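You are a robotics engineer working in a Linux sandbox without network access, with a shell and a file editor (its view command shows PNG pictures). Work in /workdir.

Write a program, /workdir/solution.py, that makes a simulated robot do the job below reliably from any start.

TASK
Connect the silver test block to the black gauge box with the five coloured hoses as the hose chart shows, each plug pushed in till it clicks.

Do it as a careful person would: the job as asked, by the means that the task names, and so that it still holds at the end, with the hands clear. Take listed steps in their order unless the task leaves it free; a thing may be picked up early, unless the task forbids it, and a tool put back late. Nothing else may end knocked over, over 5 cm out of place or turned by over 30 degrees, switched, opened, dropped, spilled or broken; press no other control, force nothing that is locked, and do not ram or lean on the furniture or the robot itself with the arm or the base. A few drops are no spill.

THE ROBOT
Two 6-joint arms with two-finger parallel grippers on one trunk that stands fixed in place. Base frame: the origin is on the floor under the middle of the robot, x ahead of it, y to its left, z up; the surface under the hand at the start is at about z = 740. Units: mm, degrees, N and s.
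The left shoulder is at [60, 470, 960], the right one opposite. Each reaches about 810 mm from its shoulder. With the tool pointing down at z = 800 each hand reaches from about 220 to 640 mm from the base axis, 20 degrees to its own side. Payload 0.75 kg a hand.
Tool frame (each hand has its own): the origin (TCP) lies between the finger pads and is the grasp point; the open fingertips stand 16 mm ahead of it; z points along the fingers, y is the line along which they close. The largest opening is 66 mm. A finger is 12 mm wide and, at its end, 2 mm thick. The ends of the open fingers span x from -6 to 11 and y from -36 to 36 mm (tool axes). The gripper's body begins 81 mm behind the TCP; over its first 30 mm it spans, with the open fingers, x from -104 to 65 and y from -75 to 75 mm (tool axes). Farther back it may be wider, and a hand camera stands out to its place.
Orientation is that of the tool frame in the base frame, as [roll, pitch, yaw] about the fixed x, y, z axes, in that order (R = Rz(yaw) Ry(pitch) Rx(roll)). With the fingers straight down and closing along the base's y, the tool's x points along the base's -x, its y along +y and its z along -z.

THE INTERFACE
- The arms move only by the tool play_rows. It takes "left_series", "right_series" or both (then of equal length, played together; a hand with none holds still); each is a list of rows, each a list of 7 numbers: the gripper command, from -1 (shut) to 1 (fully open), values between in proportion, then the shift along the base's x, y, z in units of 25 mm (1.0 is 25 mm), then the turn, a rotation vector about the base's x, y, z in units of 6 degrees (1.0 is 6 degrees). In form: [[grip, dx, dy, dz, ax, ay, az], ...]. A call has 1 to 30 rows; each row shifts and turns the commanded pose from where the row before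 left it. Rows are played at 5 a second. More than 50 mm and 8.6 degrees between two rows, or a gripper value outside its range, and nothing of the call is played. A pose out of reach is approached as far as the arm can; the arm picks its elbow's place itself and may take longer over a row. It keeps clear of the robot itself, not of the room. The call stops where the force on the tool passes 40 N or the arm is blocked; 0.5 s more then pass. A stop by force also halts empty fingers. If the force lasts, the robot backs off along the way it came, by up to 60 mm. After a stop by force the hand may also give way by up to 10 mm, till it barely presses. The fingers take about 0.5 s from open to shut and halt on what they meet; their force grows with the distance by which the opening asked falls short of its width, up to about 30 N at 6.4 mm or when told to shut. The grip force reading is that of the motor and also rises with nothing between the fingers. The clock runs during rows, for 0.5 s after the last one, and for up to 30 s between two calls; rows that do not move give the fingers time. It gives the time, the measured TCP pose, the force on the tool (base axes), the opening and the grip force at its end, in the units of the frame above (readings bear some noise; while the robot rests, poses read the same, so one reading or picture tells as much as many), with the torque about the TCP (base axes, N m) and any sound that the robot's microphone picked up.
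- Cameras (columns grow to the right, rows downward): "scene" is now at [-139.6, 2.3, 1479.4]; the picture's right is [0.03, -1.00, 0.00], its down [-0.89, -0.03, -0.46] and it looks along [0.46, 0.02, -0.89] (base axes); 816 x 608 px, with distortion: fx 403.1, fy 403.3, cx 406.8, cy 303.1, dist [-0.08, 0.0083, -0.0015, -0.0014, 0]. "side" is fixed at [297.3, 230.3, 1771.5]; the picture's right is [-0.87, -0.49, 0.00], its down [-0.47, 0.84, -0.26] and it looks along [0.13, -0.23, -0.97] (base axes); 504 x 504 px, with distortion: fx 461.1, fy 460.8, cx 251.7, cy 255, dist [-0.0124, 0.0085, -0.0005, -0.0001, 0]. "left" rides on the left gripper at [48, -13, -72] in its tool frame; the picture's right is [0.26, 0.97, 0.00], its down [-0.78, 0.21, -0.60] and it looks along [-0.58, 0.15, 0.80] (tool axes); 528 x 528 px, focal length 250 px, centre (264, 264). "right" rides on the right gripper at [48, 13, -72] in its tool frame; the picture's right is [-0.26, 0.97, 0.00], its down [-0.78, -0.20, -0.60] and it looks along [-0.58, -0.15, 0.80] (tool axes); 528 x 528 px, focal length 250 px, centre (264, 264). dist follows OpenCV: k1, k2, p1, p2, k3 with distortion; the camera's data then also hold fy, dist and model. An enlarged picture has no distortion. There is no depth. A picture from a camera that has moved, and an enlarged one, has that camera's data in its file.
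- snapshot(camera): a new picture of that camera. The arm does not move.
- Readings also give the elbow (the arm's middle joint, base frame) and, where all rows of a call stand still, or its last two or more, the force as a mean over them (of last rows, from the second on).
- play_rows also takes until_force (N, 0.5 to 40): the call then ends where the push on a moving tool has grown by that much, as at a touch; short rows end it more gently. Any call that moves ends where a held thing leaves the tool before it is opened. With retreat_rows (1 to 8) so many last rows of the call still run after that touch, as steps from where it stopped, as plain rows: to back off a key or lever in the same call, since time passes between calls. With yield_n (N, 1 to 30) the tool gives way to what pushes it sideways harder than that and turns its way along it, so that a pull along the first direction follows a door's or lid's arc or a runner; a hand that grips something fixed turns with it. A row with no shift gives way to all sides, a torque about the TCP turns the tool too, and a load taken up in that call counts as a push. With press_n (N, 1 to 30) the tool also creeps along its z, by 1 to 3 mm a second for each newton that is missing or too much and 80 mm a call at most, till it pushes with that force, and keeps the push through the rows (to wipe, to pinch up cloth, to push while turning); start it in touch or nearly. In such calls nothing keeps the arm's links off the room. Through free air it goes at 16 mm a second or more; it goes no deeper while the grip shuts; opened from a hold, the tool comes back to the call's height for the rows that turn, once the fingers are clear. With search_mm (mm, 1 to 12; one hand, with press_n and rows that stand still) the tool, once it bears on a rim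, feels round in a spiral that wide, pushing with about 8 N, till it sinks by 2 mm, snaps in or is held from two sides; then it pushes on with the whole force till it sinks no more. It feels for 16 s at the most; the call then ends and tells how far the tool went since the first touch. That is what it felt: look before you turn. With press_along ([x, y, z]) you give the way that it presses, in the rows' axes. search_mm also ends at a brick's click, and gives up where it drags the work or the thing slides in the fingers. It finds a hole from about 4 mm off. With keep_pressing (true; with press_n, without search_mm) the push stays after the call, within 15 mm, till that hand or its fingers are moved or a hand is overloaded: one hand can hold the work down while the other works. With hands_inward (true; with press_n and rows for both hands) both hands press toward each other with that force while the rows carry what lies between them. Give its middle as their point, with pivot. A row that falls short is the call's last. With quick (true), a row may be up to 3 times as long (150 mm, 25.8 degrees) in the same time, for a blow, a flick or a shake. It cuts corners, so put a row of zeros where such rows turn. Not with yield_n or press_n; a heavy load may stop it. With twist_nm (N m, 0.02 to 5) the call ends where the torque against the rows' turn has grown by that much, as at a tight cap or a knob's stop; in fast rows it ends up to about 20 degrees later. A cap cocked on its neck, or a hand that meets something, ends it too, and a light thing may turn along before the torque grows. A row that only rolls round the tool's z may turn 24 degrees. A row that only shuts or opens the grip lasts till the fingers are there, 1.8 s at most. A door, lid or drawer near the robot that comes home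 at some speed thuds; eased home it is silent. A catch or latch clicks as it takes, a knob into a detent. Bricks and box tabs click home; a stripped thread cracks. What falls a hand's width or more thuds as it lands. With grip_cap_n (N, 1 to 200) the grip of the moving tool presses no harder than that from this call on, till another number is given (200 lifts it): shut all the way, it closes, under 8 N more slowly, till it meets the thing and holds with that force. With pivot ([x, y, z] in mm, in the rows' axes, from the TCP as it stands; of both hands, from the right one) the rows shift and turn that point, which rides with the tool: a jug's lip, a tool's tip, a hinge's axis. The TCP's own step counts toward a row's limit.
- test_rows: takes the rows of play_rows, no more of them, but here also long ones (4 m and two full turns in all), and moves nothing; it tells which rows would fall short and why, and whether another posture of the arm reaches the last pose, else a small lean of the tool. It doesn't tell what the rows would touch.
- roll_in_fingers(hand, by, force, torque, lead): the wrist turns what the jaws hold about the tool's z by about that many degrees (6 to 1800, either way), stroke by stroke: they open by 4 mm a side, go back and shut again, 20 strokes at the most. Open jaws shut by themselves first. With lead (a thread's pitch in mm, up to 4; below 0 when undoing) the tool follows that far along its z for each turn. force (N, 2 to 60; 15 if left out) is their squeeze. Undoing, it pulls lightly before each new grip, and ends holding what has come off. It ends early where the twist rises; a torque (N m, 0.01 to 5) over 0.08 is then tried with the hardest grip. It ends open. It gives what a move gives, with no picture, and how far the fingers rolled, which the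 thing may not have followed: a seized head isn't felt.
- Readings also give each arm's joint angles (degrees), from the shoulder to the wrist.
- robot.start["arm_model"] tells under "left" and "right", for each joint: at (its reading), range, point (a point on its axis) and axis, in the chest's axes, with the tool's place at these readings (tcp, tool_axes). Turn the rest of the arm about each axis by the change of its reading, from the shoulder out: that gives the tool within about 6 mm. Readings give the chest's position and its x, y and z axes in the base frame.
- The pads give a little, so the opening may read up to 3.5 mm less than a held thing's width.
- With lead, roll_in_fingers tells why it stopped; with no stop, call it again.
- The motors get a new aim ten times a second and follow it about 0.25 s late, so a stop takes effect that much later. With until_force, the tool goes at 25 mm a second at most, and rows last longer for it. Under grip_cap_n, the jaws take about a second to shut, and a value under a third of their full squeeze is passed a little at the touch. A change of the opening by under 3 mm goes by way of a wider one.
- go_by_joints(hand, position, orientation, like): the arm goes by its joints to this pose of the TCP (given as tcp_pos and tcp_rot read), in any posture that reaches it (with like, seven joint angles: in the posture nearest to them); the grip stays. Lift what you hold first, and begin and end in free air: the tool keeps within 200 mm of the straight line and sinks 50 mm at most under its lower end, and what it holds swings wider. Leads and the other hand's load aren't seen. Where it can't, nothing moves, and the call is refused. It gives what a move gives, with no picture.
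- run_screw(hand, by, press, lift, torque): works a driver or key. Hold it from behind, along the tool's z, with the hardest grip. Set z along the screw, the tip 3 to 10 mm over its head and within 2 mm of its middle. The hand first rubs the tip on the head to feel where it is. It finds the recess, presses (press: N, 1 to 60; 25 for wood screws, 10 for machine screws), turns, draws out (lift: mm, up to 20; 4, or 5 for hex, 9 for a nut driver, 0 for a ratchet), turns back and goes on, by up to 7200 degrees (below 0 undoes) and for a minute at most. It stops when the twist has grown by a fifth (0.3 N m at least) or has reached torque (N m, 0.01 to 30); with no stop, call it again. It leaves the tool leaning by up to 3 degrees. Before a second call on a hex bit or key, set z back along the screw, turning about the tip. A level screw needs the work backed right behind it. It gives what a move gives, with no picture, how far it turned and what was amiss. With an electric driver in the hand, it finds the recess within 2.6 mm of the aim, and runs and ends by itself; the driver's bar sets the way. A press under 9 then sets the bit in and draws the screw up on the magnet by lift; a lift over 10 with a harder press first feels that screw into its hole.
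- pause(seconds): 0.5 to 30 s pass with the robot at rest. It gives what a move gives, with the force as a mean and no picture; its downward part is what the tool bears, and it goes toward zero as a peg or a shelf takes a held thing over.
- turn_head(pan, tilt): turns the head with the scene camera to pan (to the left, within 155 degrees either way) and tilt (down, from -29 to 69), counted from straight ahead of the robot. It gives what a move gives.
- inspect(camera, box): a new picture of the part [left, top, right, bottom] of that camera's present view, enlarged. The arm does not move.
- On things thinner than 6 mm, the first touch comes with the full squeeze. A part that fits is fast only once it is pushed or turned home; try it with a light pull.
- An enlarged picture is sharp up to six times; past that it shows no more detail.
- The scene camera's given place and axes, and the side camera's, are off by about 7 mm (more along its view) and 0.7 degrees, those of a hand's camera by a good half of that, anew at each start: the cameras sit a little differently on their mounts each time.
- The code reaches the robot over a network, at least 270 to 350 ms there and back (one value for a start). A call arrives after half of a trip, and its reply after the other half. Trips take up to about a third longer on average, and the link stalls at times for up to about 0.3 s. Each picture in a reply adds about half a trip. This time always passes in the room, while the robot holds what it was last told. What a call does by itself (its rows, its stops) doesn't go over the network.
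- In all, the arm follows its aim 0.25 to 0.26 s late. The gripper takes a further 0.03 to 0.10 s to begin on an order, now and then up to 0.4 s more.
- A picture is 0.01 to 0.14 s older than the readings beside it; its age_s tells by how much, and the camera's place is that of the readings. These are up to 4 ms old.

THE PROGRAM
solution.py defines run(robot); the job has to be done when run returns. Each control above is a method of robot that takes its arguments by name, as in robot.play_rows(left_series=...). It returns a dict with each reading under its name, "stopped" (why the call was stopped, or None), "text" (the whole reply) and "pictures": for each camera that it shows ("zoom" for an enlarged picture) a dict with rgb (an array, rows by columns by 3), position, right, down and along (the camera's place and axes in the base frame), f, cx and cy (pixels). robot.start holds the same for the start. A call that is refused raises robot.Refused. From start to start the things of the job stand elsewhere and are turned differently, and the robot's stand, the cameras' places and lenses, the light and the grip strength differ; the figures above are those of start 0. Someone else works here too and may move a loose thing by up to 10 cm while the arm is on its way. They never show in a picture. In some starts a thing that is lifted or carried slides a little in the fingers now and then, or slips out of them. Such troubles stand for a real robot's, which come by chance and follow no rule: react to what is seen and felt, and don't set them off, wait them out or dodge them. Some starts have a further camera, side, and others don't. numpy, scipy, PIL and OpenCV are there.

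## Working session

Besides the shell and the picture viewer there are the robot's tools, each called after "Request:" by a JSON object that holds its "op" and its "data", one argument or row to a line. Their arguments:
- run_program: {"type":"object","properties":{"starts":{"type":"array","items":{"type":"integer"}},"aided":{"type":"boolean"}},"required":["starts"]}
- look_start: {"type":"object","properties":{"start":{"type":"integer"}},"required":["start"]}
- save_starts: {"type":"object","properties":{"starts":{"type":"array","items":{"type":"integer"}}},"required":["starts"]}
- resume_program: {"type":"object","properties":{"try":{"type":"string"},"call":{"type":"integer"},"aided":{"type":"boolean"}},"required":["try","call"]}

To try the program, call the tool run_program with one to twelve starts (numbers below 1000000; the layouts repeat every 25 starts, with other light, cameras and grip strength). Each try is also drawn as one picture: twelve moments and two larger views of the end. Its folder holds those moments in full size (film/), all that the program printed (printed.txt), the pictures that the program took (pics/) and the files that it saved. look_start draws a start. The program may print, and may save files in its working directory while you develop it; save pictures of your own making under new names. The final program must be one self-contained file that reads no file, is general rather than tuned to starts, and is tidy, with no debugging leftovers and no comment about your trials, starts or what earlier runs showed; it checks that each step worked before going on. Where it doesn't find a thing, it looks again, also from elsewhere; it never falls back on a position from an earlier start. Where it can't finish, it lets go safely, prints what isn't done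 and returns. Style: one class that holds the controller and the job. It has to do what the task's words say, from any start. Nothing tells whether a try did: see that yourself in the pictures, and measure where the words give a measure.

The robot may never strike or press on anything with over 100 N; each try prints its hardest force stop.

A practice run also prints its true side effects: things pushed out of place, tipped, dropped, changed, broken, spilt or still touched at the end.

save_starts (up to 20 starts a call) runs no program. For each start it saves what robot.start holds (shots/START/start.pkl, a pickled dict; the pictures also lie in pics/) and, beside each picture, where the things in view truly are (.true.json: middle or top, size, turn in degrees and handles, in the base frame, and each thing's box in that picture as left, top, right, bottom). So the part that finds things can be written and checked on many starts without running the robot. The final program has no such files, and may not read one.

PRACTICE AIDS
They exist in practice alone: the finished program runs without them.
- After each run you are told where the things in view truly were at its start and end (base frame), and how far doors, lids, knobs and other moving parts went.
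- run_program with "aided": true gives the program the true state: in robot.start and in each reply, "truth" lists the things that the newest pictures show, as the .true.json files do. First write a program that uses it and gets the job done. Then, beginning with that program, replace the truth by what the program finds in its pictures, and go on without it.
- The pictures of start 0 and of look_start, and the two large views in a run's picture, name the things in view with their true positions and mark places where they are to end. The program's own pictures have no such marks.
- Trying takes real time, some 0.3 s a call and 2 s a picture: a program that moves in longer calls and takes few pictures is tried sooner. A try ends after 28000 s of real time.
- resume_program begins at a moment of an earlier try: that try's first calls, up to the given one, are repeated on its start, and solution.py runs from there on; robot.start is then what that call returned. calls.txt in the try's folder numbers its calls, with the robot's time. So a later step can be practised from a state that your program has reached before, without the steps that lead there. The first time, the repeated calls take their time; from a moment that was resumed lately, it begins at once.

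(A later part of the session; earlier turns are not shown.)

View /workdir/tmp/a.png

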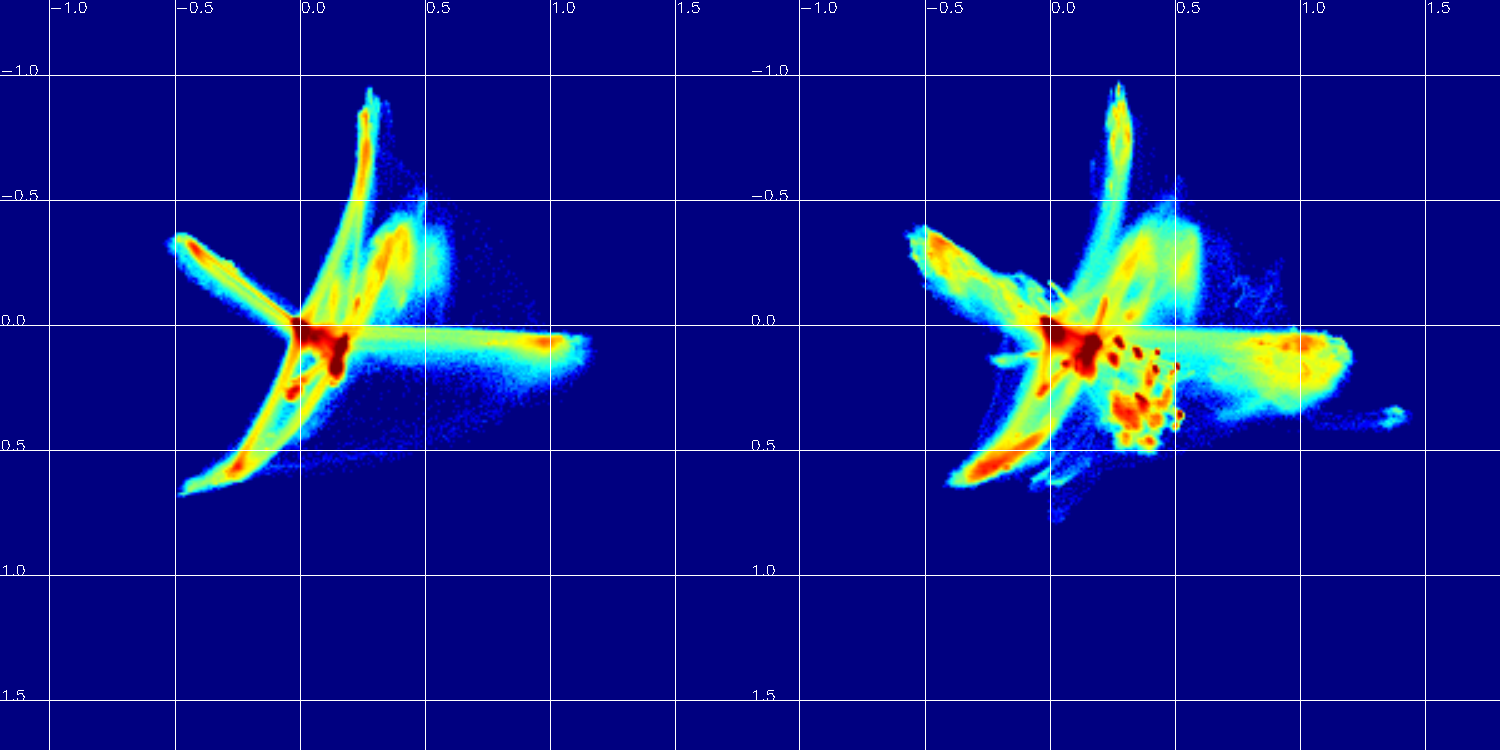

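```bash
cd /workdir; ls; ls runs tmp; cat tmp/kin.py; cat tmp/base2.py
```

```text
pics
runs
shots
solution.py
start0
tmp
runs:
003_start4
004_start0
005_start0
005_start1
005_start2
006_start0
007_start25
007_start26
007_start27
007_start28
007_start29
007_start30
007_start31
007_start32
007_start33
007_start34
007_start35
007_start36
008_start39

tmp:
a.png
an1.py
an2.py
an3.py
an4.py
an5.py
b.png
base.py
base2.py
col.py
geo.py
kin.py
load.py
m.py
m0.png
m18.png
m9.png
mont.py
sv1.py
tr.py
import numpy as np
from scipy.spatial.transform import Rotation as Rot
class Arm:
    def __init__(s,m,chest):
        k=[i for i in range(7) if np.linalg.norm(m['axis'][i])>0.5]
        s.k=k
        s.at=np.radians(np.array(m['at'])[k]); s.pt=np.array(m['point'])[k]+chest
        ax=np.array(m['axis'])[k]; s.ax=ax/np.linalg.norm(ax,axis=1)[:,None]
        s.tcp=np.array(m['tcp'])+chest; s.R=Rot.from_matrix(np.array(m['tool_axes']).T).as_matrix()
    def fk(s,q):
        R=np.eye(3);t=np.zeros(3);A=[];P=[]
        for a,p,d in zip(s.ax,s.pt,q-s.at):
            A.append(R@a);P.append(R@p+t)
            Q=Rot.from_rotvec(a*d).as_matrix()
            t=t+R@(p-Q@p);R=R@Q
        p=R@s.tcp+t
        A=np.array(A);P=np.array(P)
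        return p,R@s.R,np.vstack([np.cross(A,p-P).T,A.T])
    def ik(s,p,R,q):
        q=q.copy()
        for i in range(30):
            p0,R0,J=s.fk(q)
            e=np.r_[p-p0,Rot.from_matrix(R@R0.T).as_rotvec()]
            dq=np.linalg.solve(J,e); q+=dq*min(1,0.3/max(1e-9,abs(dq).max()))
            if abs(dq).max()<1e-6:break
        return q
import numpy as np
from scipy.spatial.transform import Rotation as Rot
class Arm:
    def __init__(s,m,chest):
        k=[i for i in range(7) if np.linalg.norm(m['axis'][i])>0.5]
        s.k=k
        s.at=np.radians(np.array(m['at'])[k]); s.pt=np.array(m['point'])[k]+chest
        ax=np.array(m['axis'])[k]; s.ax=ax/np.linalg.norm(ax,axis=1)[:,None]
        s.tcp=np.array(m['tcp'])+chest; s.R=Rot.from_matrix(np.array(m['tool_axes']).T).as_matrix()
    def fk(s,q):
        R=np.eye(3);t=np.zeros(3);A=[];P=[]
        for a,p,d in zip(s.ax,s.pt,q-s.at):
            A.append(R@a);P.append(R@p+t)
            Q=Rot.from_rotvec(a*d).as_matrix()
            t=t+R@(p-Q@p);R=R@Q
        p=R@s.tcp+t
        A=np.array(A);P=np.array(P)
        return p,R@s.R,np.vstack([np.cross(A,p-P).T,A.T])
    def ik(s,p,R,q):
        q=q.copy()
        for i in range(30):
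            p0,R0,J=s.fk(q)
            e=np.r_[p-p0,Rot.from_matrix(R@R0.T).as_rotvec()]
            dq=np.linalg.solve(J,e); q+=dq*min(1,0.3/max(1e-9,abs(dq).max()))
            if abs(dq).max()<1e-6:break
        return q
import pickle
np.set_printoptions(precision=2,suppress=True,linewidth=200)
def pose(r,h):
    return np.array(r[h+'_tcp_pos'],float), Rot.from_euler('xyz',r[h+'_tcp_rot'],degrees=True).as_matrix()
def down(yaw,pitch=0):
    return (Rot.from_euler('z',yaw,degrees=True)*Rot.from_euler('y',pitch,degrees=True)).as_matrix()@np.diag([-1.,1,-1])
HALF=np.radians([0.12,0.85,0.42,0.03,0.03,0.03])
H=('left','right')
class X:
    def __init__(s,robot):
        s.robot=robot; s.r=robot.start; s.grip={h:(1 if s.r[h+'_finger_gap']>40 else -1) for h in H}
        s.arm={h:Arm(s.r['arm_model'][h],np.array([0,0,960.])) for h in H}
        s.cmd={h:pose(s.r,h) for h in H}
        s.mid={h:np.zeros(6) for h in H}
        s.f=open('dbg.txt','w'); s.log=[]
    def P(s,*a): print(*a,file=s.f,flush=True)
    def q(s,h):
        return s.arm[h].ik(*pose(s.r,h),np.radians(np.array(s.r[h+'_joint angles'])[s.arm[h].k]))
    def show(s,tag,hs=H):
        r=s.r
        s.P(tag,r['t'],r['stopped'],[l for l in r['text'].split('\n') if not l.startswith(('left','right','chest','head','t:'))])
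        for h in hs:
            s.P('   ',h,'meas',r[h+'_tcp_pos'],r[h+'_tcp_rot'],'F',r[h+'_ft_force'],r[h+'_finger_gap'],r[h+'_grip_force'])
        s.log.append((tag,dict(s.cmd),{k:v for k,v in r.items() if k!='pictures'}))
    def pic(s,cam,box=None):
        r=s.robot.inspect(camera=cam,box=box) if box else s.robot.snapshot(camera=cam)
        p=list(r['pictures'].values())[0]
        s.log.append(('pic',cam,p,{k:v for k,v in s.r.items() if k!='pictures'},r.get('truth')))
        return p
    def gripper(s,g,**kw):
        s.grip.update(g)
        s.r=s.robot.play_rows(**{h+'_series':[[g[h],0,0,0,0,0,0]]*2 for h in g},**kw); s.show('grip',g)
    def go(s,tg,step=30,**kw):
        n=1;q0={};rows={};dirs={}
        for h,(p,R) in tg.items():
            p0,R0=pose(s.r,h)
            n=max(n,int(np.ceil(np.linalg.norm(np.array(p)-p0)/step)),int(np.ceil(np.degrees(Rot.from_matrix(R@R0.T).magnitude())/6)))
        for h,(p,R) in tg.items():
            A=s.arm[h];p0,R0=pose(s.r,h); q=q0[h]=s.q(h); p=np.array(p,float)
            z=np.clip(A.ik(*s.cmd[h],q)-q-s.mid[h],-HALF,HALF)
            rv=Rot.from_matrix(R@R0.T).as_rotvec()
            qs=[q]
            for i in range(1,n+1): qs.append(A.ik(p0+(p-p0)*i/n,Rot.from_rotvec(rv*i/n).as_matrix()@R0,qs[-1]))
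            path=[]
            for i in range(n):
                d=qs[i+1]-qs[i]
                z=np.where(abs(d)*n>np.radians(0.05),HALF*np.sign(d),z)
                if i==0: path.append(qs[0]+s.mid[h]+z)
                path.append(qs[i+1]+s.mid[h]+z)
            dirs[h]=np.sign(z)
            rows[h+'_series']=[]
            for qq in path:
                pc,Rc,_=A.fk(qq)
                rows[h+'_series'].append([float(v) for v in (s.grip[h],*((pc-s.cmd[h][0])/25),*(Rot.from_matrix(Rc@s.cmd[h][1].T).as_rotvec(degrees=True)/6))])
                s.cmd[h]=(pc,Rc)
            rows[h+'_series']+=[[s.grip[h],0,0,0,0,0,0]]
        s.r=s.robot.play_rows(**rows,**kw); s.show('go',tg)
        for h in tg:
            q=s.q(h); e=s.arm[h].ik(*s.cmd[h],q)-q
            moved=(abs(q-q0[h])>np.radians(0.12))
            s.mid[h]=np.where(moved,e-HALF*dirs[h],np.clip(s.mid[h],e-HALF,e+HALF))
            s.P('      err',h,np.array(tg[h][0])-pose(s.r,h)[0],'mid',np.degrees(s.mid[h]))
        return s.r
    def settle(s,tg,tol=1.0,tries=4,step=30):
        for i in range(tries):
            tg={h:t for h,t in tg.items() if i==0 or np.linalg.norm(np.array(t[0])-pose(s.r,h)[0])>tol}
            if not tg: break
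            s.go(tg,step)
    def save(s): pickle.dump(s.log,open('log.pkl','wb'))
```

```bash
cd /workdir; cat solution.py | tail -60; cat tmp/load.py tmp/m.py tmp/sv1.py tmp/col.py tmp/tr.py; cat runs/006_start0/calls.txt | cut -c1-200
```

```text
        for h,(p,R) in tg.items():
            A=s.arm[h];p0,R0=pose(s.r,h); q=q0[h]=s.q(h); p=np.array(p,float)
            z=np.clip(A.ik(*s.cmd[h],q)-q-s.mid[h],-HALF,HALF)
            rv=Rot.from_matrix(R@R0.T).as_rotvec()
            qs=[q]
            for i in range(1,n+1): qs.append(A.ik(p0+(p-p0)*i/n,Rot.from_rotvec(rv*i/n).as_matrix()@R0,qs[-1]))
            path=[]
            for i in range(n):
                d=qs[i+1]-qs[i]
                z=np.where(abs(d)*n>np.radians(0.05),HALF*np.sign(d),z)
                if i==0: path.append(qs[0]+s.mid[h]+z)
                path.append(qs[i+1]+s.mid[h]+z)
            dirs[h]=np.sign(z)
            rows[h+'_series']=[]
            for qq in path:
                pc,Rc,_=A.fk(qq)
                rows[h+'_series'].append([float(v) for v in (s.grip[h],*((pc-s.cmd[h][0])/25),*(Rot.from_matrix(Rc@s.cmd[h][1].T).as_rotvec(degrees=True)/6))])
                s.cmd[h]=(pc,Rc)
            rows[h+'_series']+=[[s.grip[h],0,0,0,0,0,0]]
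        s.r=s.robot.play_rows(**rows,**kw); s.show('go',tg)
        for h in tg:
            q=s.q(h); e=s.arm[h].ik(*s.cmd[h],q)-q
            moved=(abs(q-q0[h])>np.radians(0.12))
            s.mid[h]=np.where(moved,e-HALF*dirs[h],np.clip(s.mid[h],e-HALF,e+HALF))
            s.P('      err',h,np.array(tg[h][0])-pose(s.r,h)[0],'mid',np.degrees(s.mid[h]))
        return s.r
    def settle(s,tg,tol=1.0,tries=4,step=30):
        for i in range(tries):
            tg={h:t for h,t in tg.items() if i==0 or np.linalg.norm(np.array(t[0])-pose(s.r,h)[0])>tol}
            if not tg: break
            s.go(tg,step)
    def save(s): pickle.dump(s.log,open('log.pkl','wb'))
def proj(p,P):
    v=(np.array(P,float)-p['position'])@np.array([p['right'],p['down'],p['along']]).T
    return v[:,:2]/v[:,2:]*p['f']+[p['cx'],p['cy']]
def box(p,P):
    u=proj(p,P);H_,W_=p['rgb'].shape[:2]
    return [int(v) for v in (*np.maximum(u.min(0),0),*np.minimum(u.max(0),[W_,H_]))]
def run(robot):
    x=X(robot)
    x.go({'left':([300,470,980],down(45)),'right':([300,-470,980],down(-45))})
    robot.turn_head(pan=0,tilt=52)
    p=x.pic('scene')
    x.pic('scene',box(p,[[200,470,740],[200,-40,740],[690,470,815],[690,-40,815]]))
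    x.pic('scene',box(p,[[200,-500,740],[200,40,740],[690,-500,815],[690,40,815]]))
    x.pic('scene',box(p,[[560,420,740],[560,-260,740],[760,420,1050],[760,-260,1050]]))
    x.pic('left');x.pic('right')
    x.go({'left':([330,270,930],down(90)),'right':([330,-270,930],down(-90))})
    x.pic('left');x.pic('right')
    if robot.start['left_tcp_pos'][0]<1000:
      for px in (260,230,200,180):
        for roll in (0,15,30):
          for y in (100,250,400):
            R=Rot.from_euler('y',roll,degrees=True).as_matrix()@down(90)
            p0,R0=x.cmd['left']
            rv=Rot.from_matrix(R@R0.T).as_rotvec(degrees=True)/6
            rows=[[0,0,(y-p0[1])/25,0,*rv],[0,(px-p0[0])/25,0,-80/25,0,0,0],[0,0,0,(760-p0[2]+80)/25,0,0,0]]
            r=robot.test_rows(left_series=[[float(v) for v in r] for r in rows])
            x.P(px,roll,y,r['text'].replace('\n',' | '))
    x.save()
import pickle,glob,numpy as np,cv2
def logs(pat):
    for d in sorted(glob.glob('runs/'+pat),key=lambda s:(s.split('_')[0],int(s.split('start')[1]))):
        try: yield int(d.split('start')[1]),pickle.load(open(d+'/log.pkl','rb'))
        except FileNotFoundError: pass
def grid(ims,cols,sz=None,f='tmp/a.png'):
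    if sz: ims=[cv2.resize(i,(sz,int(i.shape[0]*sz/i.shape[1])),interpolation=cv2.INTER_AREA) for i in ims]
    H=max(i.shape[0] for i in ims);W=max(i.shape[1] for i in ims)
    ims=[cv2.copyMakeBorder(i,0,H-i.shape[0],0,W-i.shape[1],0) for i in ims]
    while len(ims)%cols: ims.append(np.zeros_like(ims[0]))
    cv2.imwrite(f,np.vstack([np.hstack(ims[i:i+cols]) for i in range(0,len(ims),cols)])[:,:,::-1])
import sys,cv2,numpy as np,glob,os
# usage: m.py rundir cols size names...
d=sys.argv[1]; cols=int(sys.argv[2]); sz=int(sys.argv[3]); fs=[]
for n in sys.argv[4:]:
    fs+=sorted(glob.glob(os.path.join(d,n+'*.png'))+glob.glob(os.path.join(d,n+'*.jpg')))
ims=[]
for f in fs:
    im=cv2.imread(f); k=sz/im.shape[1]
    im=cv2.resize(im,None,fx=k,fy=k,interpolation=cv2.INTER_AREA if k<1 else cv2.INTER_CUBIC)
    cv2.putText(im,os.path.basename(f)[:-4],(4,14),0,0.5,(255,0,255),1); ims.append(im)
H=max(i.shape[0] for i in ims)
ims=[cv2.copyMakeBorder(i,0,H-i.shape[0],0,sz-i.shape[1],0) for i in ims]
while len(ims)%cols: ims.append(np.zeros_like(ims[0]))
cv2.imwrite('tmp/a.png',np.vstack([np.hstack(ims[i:i+cols]) for i in range(0,len(ims),cols)]))
import sys; sys.path.insert(0,'tmp')
from load import *
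np.set_printoptions(precision=2,suppress=True,linewidth=200)
def proj(p,P):
    v=(np.array(P,float)-p['position'])@np.array([p['right'],p['down'],p['along']]).T
    return v[...,:2]/v[...,2:]*p['f']+[p['cx'],p['cy']]
def mosaic(pics,z):
    x,y=np.meshgrid(np.arange(700,150,-1.),np.arange(520,-520,-1.),indexing='ij')
    P=np.dstack([x,y,np.full_like(x,z)]);out=np.zeros(x.shape+(3,),np.uint8)
    for p in pics:
        u=proj(p,P).astype(np.float32);h,w=p['rgb'].shape[:2]
        ok=(u[...,0]>=0)&(u[...,0]<=w-1)&(u[...,1]>=0)&(u[...,1]<=h-1)
        out[ok]=cv2.remap(p['rgb'],u[...,0],u[...,1],cv2.INTER_LINEAR)[ok]
    return out
ims=[]
for s,L in logs('007*'):
    P=[l[2] for l in L if l[0]=='pic']
    if s==25: print([(p['rgb'].shape,p['f']) for p in P[:4]])
    ims.append(mosaic(P[1:3],748))
grid(ims,3,640)
grid([[l[2] for l in L if l[0]=='pic'][k]['rgb'] for s,L in logs('007*') if s in(25,31) for k in (1,3)],2,f='tmp/b.png')
import sys; sys.path.insert(0,'tmp')
from load import *
np.set_printoptions(precision=2,suppress=True,linewidth=200)
def feats(rgb):
    l=np.log(cv2.GaussianBlur(rgb.astype(np.float32),(0,0),1.0)+8)
    return np.dstack([l[...,0]-l[...,1],l[...,2]-l[...,1],l.max(2)])
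def mat(F):
    f=F.reshape(-1,3);m=(f[:,0]+f[:,1]<-0.25)&(f[:,0]<-0.03)&(f[:,1]<-0.03)&(f[:,2]>3.8)
    f=f[m];c=np.median(f,0)
    for i in range(3): c=np.median(f[np.linalg.norm(f[:,:2]-c[:2],axis=1)<0.08],0)
    return c
ims=[];allH={k:np.zeros((300,300)) for k in 'sh'}
for s,L in logs('007*'):
    P=[l for l in L if l[0]=='pic']
    out=[]
    for k,l in zip('sshhhhhh',[P[1],P[2]]+P[4:10]):
        F=feats(l[2]['rgb']);c=mat(F);out.append(c)
        f=(F-c).reshape(-1,3);f=f[f[:,2]>-0.5]
        allH[k]+=np.histogram2d(f[:,1],f[:,0],300,[[-1.3,1.7],[-1.2,1.8]])[0]
    print(s,*[o for o in out[:1]+out[2:6]])
for k in allH:
    im=cv2.applyColorMap(np.clip(np.log1p(allH[k])*28,0,255).astype('uint8'),cv2.COLORMAP_JET)[:,:,::-1]
    im=cv2.resize(im,None,fx=2.5,fy=2.5)
    for v in np.arange(-1,1.6,.5):
        cv2.line(im,(int((v+1.2)*250),0),(int((v+1.2)*250),750),(255,255,255));cv2.line(im,(0,int((v+1.3)*250)),(750,int((v+1.3)*250)),(255,255,255))
        cv2.putText(im,str(v),(int((v+1.2)*250),12),0,.5,(255,255,255));cv2.putText(im,str(v),(0,int((v+1.3)*250)),0,.5,(255,255,255))
    ims.append(im)
grid(ims,2)
import json,glob
for s in range(25):
    th={}
    for c in ['scene','left','right','side']:
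        t=json.load(open(f'shots/{s}/pics/000_{c}.true.json'))
        for x in t['things']:
            th[(x['name'],tuple(x['centre']))]=x
    print('==',s,[(x['name'][:6],[int(v) for v in x['centre']],x.get('yaw')) for x in th.values() if 'plug' not in x['name'] and 'hose' not in x['name']])
    print('   ',' | '.join(x['name'][0]+' %d %d %d'%tuple(x['centre'])+(' t%d'%x['tilt'] if x['tilt']!=90 else '') for x in th.values() if 'plug' in x['name']))
1 3.2 s play_rows
2 4.7 s turn_head
3 5.2 s snapshot
4 5.7 s inspect
5 6.3 s inspect
6 6.9 s snapshot
7 7.4 s snapshot
8 11.0 s play_rows
9 12.4 s play_rows
10 13.9 s play_rows
11 15.4 s play_rows
12 15.7 s snapshot
13 16.2 s snapshot
14 18.1 s play_rows
15 19.6 s play_rows
16 21.1 s play_rows
17 22.7 s play_rows
18 23.1 s snapshot
19 23.7 s snapshot
20 24.2 s inspect
21 24.7 s inspect
22 26.9 s play_rows
23 28.3 s play_rows
24 29.8 s play_rows
25 31.3 s play_rows
26 31.7 s snapshot
27 32.2 s snapshot
28 33.8 s play_rows
29 34.2 s snapshot
30 34.8 s snapshot
31 36.6 s play_rows
32 37.0 s inspect
33 37.5 s inspect
34 42.4 s play_rows
35 43.9 s play_rows
36 45.4 s play_rows
37 45.8 s snapshot
38 46.3 s snapshot
39 46.8 s snapshot
40 48.6 s play_rows
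41 50.1 s play_rows
42 51.7 s play_rows
43 53.1 s play_rows
44 53.6 s snapshot
45 54.2 s snapshot
46 54.8 s inspect
47 55.4 s inspect
48 55.9 s inspect
49 56.4 s inspect
```

```bash
cd /workdir; ls runs/006_start0 runs/006_start0/pics | head -90; tail -40 runs/006_start0/dbg.txt; python3 tmp/m.py runs/006_start0/pics 3 528 051 052 053 054 055 056
```

```text
runs/006_start0:
calls.txt
dbg.txt
film
film.png
log.pkl
pics
printed.txt
solution.py

runs/006_start0/pics:
000_left.json
000_left.png
000_right.json
000_right.png
000_scene.json
000_scene.png
000_side.json
000_side.png
003_scene.json
003_scene.png
004_zoom.json
004_zoom.png
005_zoom.json
005_zoom.png
006_left.json
006_left.png
007_right.json
007_right.png
013_left.json
013_left.png
014_right.json
014_right.png
021_left.json
021_left.png
022_right.json
022_right.png
023_zoom.json
023_zoom.png
024_zoom.json
024_zoom.png
030_left.json
030_left.png
031_right.json
031_right.png
034_left.json
034_left.png
035_right.json
035_right.png
037_zoom.json
037_zoom.png
038_zoom.json
038_zoom.png
043_left.json
043_left.png
044_right.json
044_right.png
045_scene.json
045_scene.png
051_left.json
051_left.png
052_right.json
052_right.png
053_zoom.json
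053_zoom.png
054_zoom.json
054_zoom.png
055_zoom.json
055_zoom.png
056_zoom.json
056_zoom.png
    right meas [439.7, -313.9, 759.2] [-179.6, 0.1, 90.0] F [6.1, 2.6, -6.3] 36.0 0.1
      err left [ 2.9 -1.5  4. ] mid [-0.5  -0.6  -0.81  1.27 -0.31 -1.09]
      err right [1.3 0.9 0.8] mid [-0.29 -0.19 -0.64  1.48 -0.49 -1.35]
grip 33.8 None []
    left meas [454.1, 237.1, 756.2] [179.5, 0.2, -90.2] F [7.2, -4.4, -0.1] 13.9 29.9
    right meas [439.6, -313.5, 759.7] [-179.6, 0.0, 89.9] F [4.0, 1.6, -0.5] 13.9 30.1
go 36.6 None []
    left meas [459.7, 233.6, 799.8] [-179.8, -0.1, -90.1] F [-0.9, 0.1, -6.3] 13.9 30.0
    right meas [441.8, -309.2, 799.2] [179.8, 0.0, 89.9] F [0.5, -0.7, -6.2] 13.9 30.3
      err left [-1.7  1.4  0.2] mid [-0.5  -0.84 -0.41  1.29 -0.25 -1.05]
      err right [-0.8 -3.8  0.8] mid [-0.77 -0.51 -0.25  1.58 -0.37 -2.01]
go 42.4 None []
    left meas [451.9, 125.0, 804.7] [-178.3, 0.1, -172.7] F [-10.2, 8.7, 1.1] 13.9 30.1
    right meas [457.1, -255.8, 801.6] [178.0, 0.1, -172.0] F [-8.6, -4.5, 1.7] 13.9 30.0
      err left [-1.9  0.  -4.7] mid [ 0.04  0.22 -1.46  0.1   1.08 -0.26]
      err right [-2.1  1.8 -1.6] mid [ 0.38 -0.08 -0.7  -0.76  0.39  0.58]
go 43.9 None []
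    left meas [449.5, 124.8, 799.4] [-179.9, -0.4, -173.3] F [-8.7, 8.6, 1.0] 13.9 29.8
    right meas [455.1, -252.5, 800.7] [179.9, 0.2, -171.7] F [-7.5, -4.6, 2.0] 13.9 29.9
      err left [0.5 0.2 0.6] mid [ 0.12  0.08 -1.32 -0.31  0.89  0.3 ]
      err right [-0.1 -1.5 -0.7] mid [ 0.23 -0.01 -0.67 -0.79  0.51  0.74]
go 45.4 None []
    right meas [455.2, -253.7, 800.6] [-179.7, 0.1, -172.0] F [-5.9, -3.6, 1.4] 13.9 30.2
      err right [-0.2 -0.3 -0.6] mid [ 0.06  0.01 -0.67 -0.4   0.36  0.34]
go 48.6 None []
    left meas [488.6, 124.8, 779.2] [-179.9, -0.1, -172.6] F [-12.3, 9.8, 1.2] 13.9 29.8
    right meas [480.3, -253.0, 780.4] [-179.9, -0.1, -172.0] F [-4.6, -1.4, 1.0] 13.9 29.6
      err left [ 1.4 -1.8  2.8] mid [ 0.23  0.33 -2.39 -0.46  1.71  0.07]
      err right [-0.3  3.   1.6] mid [ 0.38 -0.07 -0.9  -0.32  0.54  0.61]
go 50.1 None []
    left meas [490.0, 122.8, 782.0] [180.0, 0.3, -173.0] F [-11.1, 7.9, 1.0] 13.9 29.8
    right meas [479.3, -249.6, 781.0] [179.8, -0.1, -171.9] F [0.2, -1.0, -3.5] 13.9 30.6
      err left [0.  0.2 0. ] mid [ 0.14  0.47 -2.67 -0.23  2.06 -0.11]
      err right [ 0.7 -0.4  1. ] mid [ 0.39 -0.13 -1.02 -0.6   0.69  0.89]
go 51.7 None []
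    right meas [480.3, -248.9, 782.5] [179.9, 0.0, -172.0] F [-1.9, -1.4, -4.9] 13.9 29.9
      err right [-0.3 -1.1 -0.5] mid [ 0.39 -0.18 -0.81 -0.71  0.56  0.89]
go 53.1 None []
    right meas [478.3, -249.8, 780.4] [180.0, -0.2, -172.0] F [5.1, 3.3, -3.5] 13.9 29.7
      err right [ 1.7 -0.2  1.6] mid [ 0.3  -0.25 -1.06 -0.8   0.69  0.89]
```

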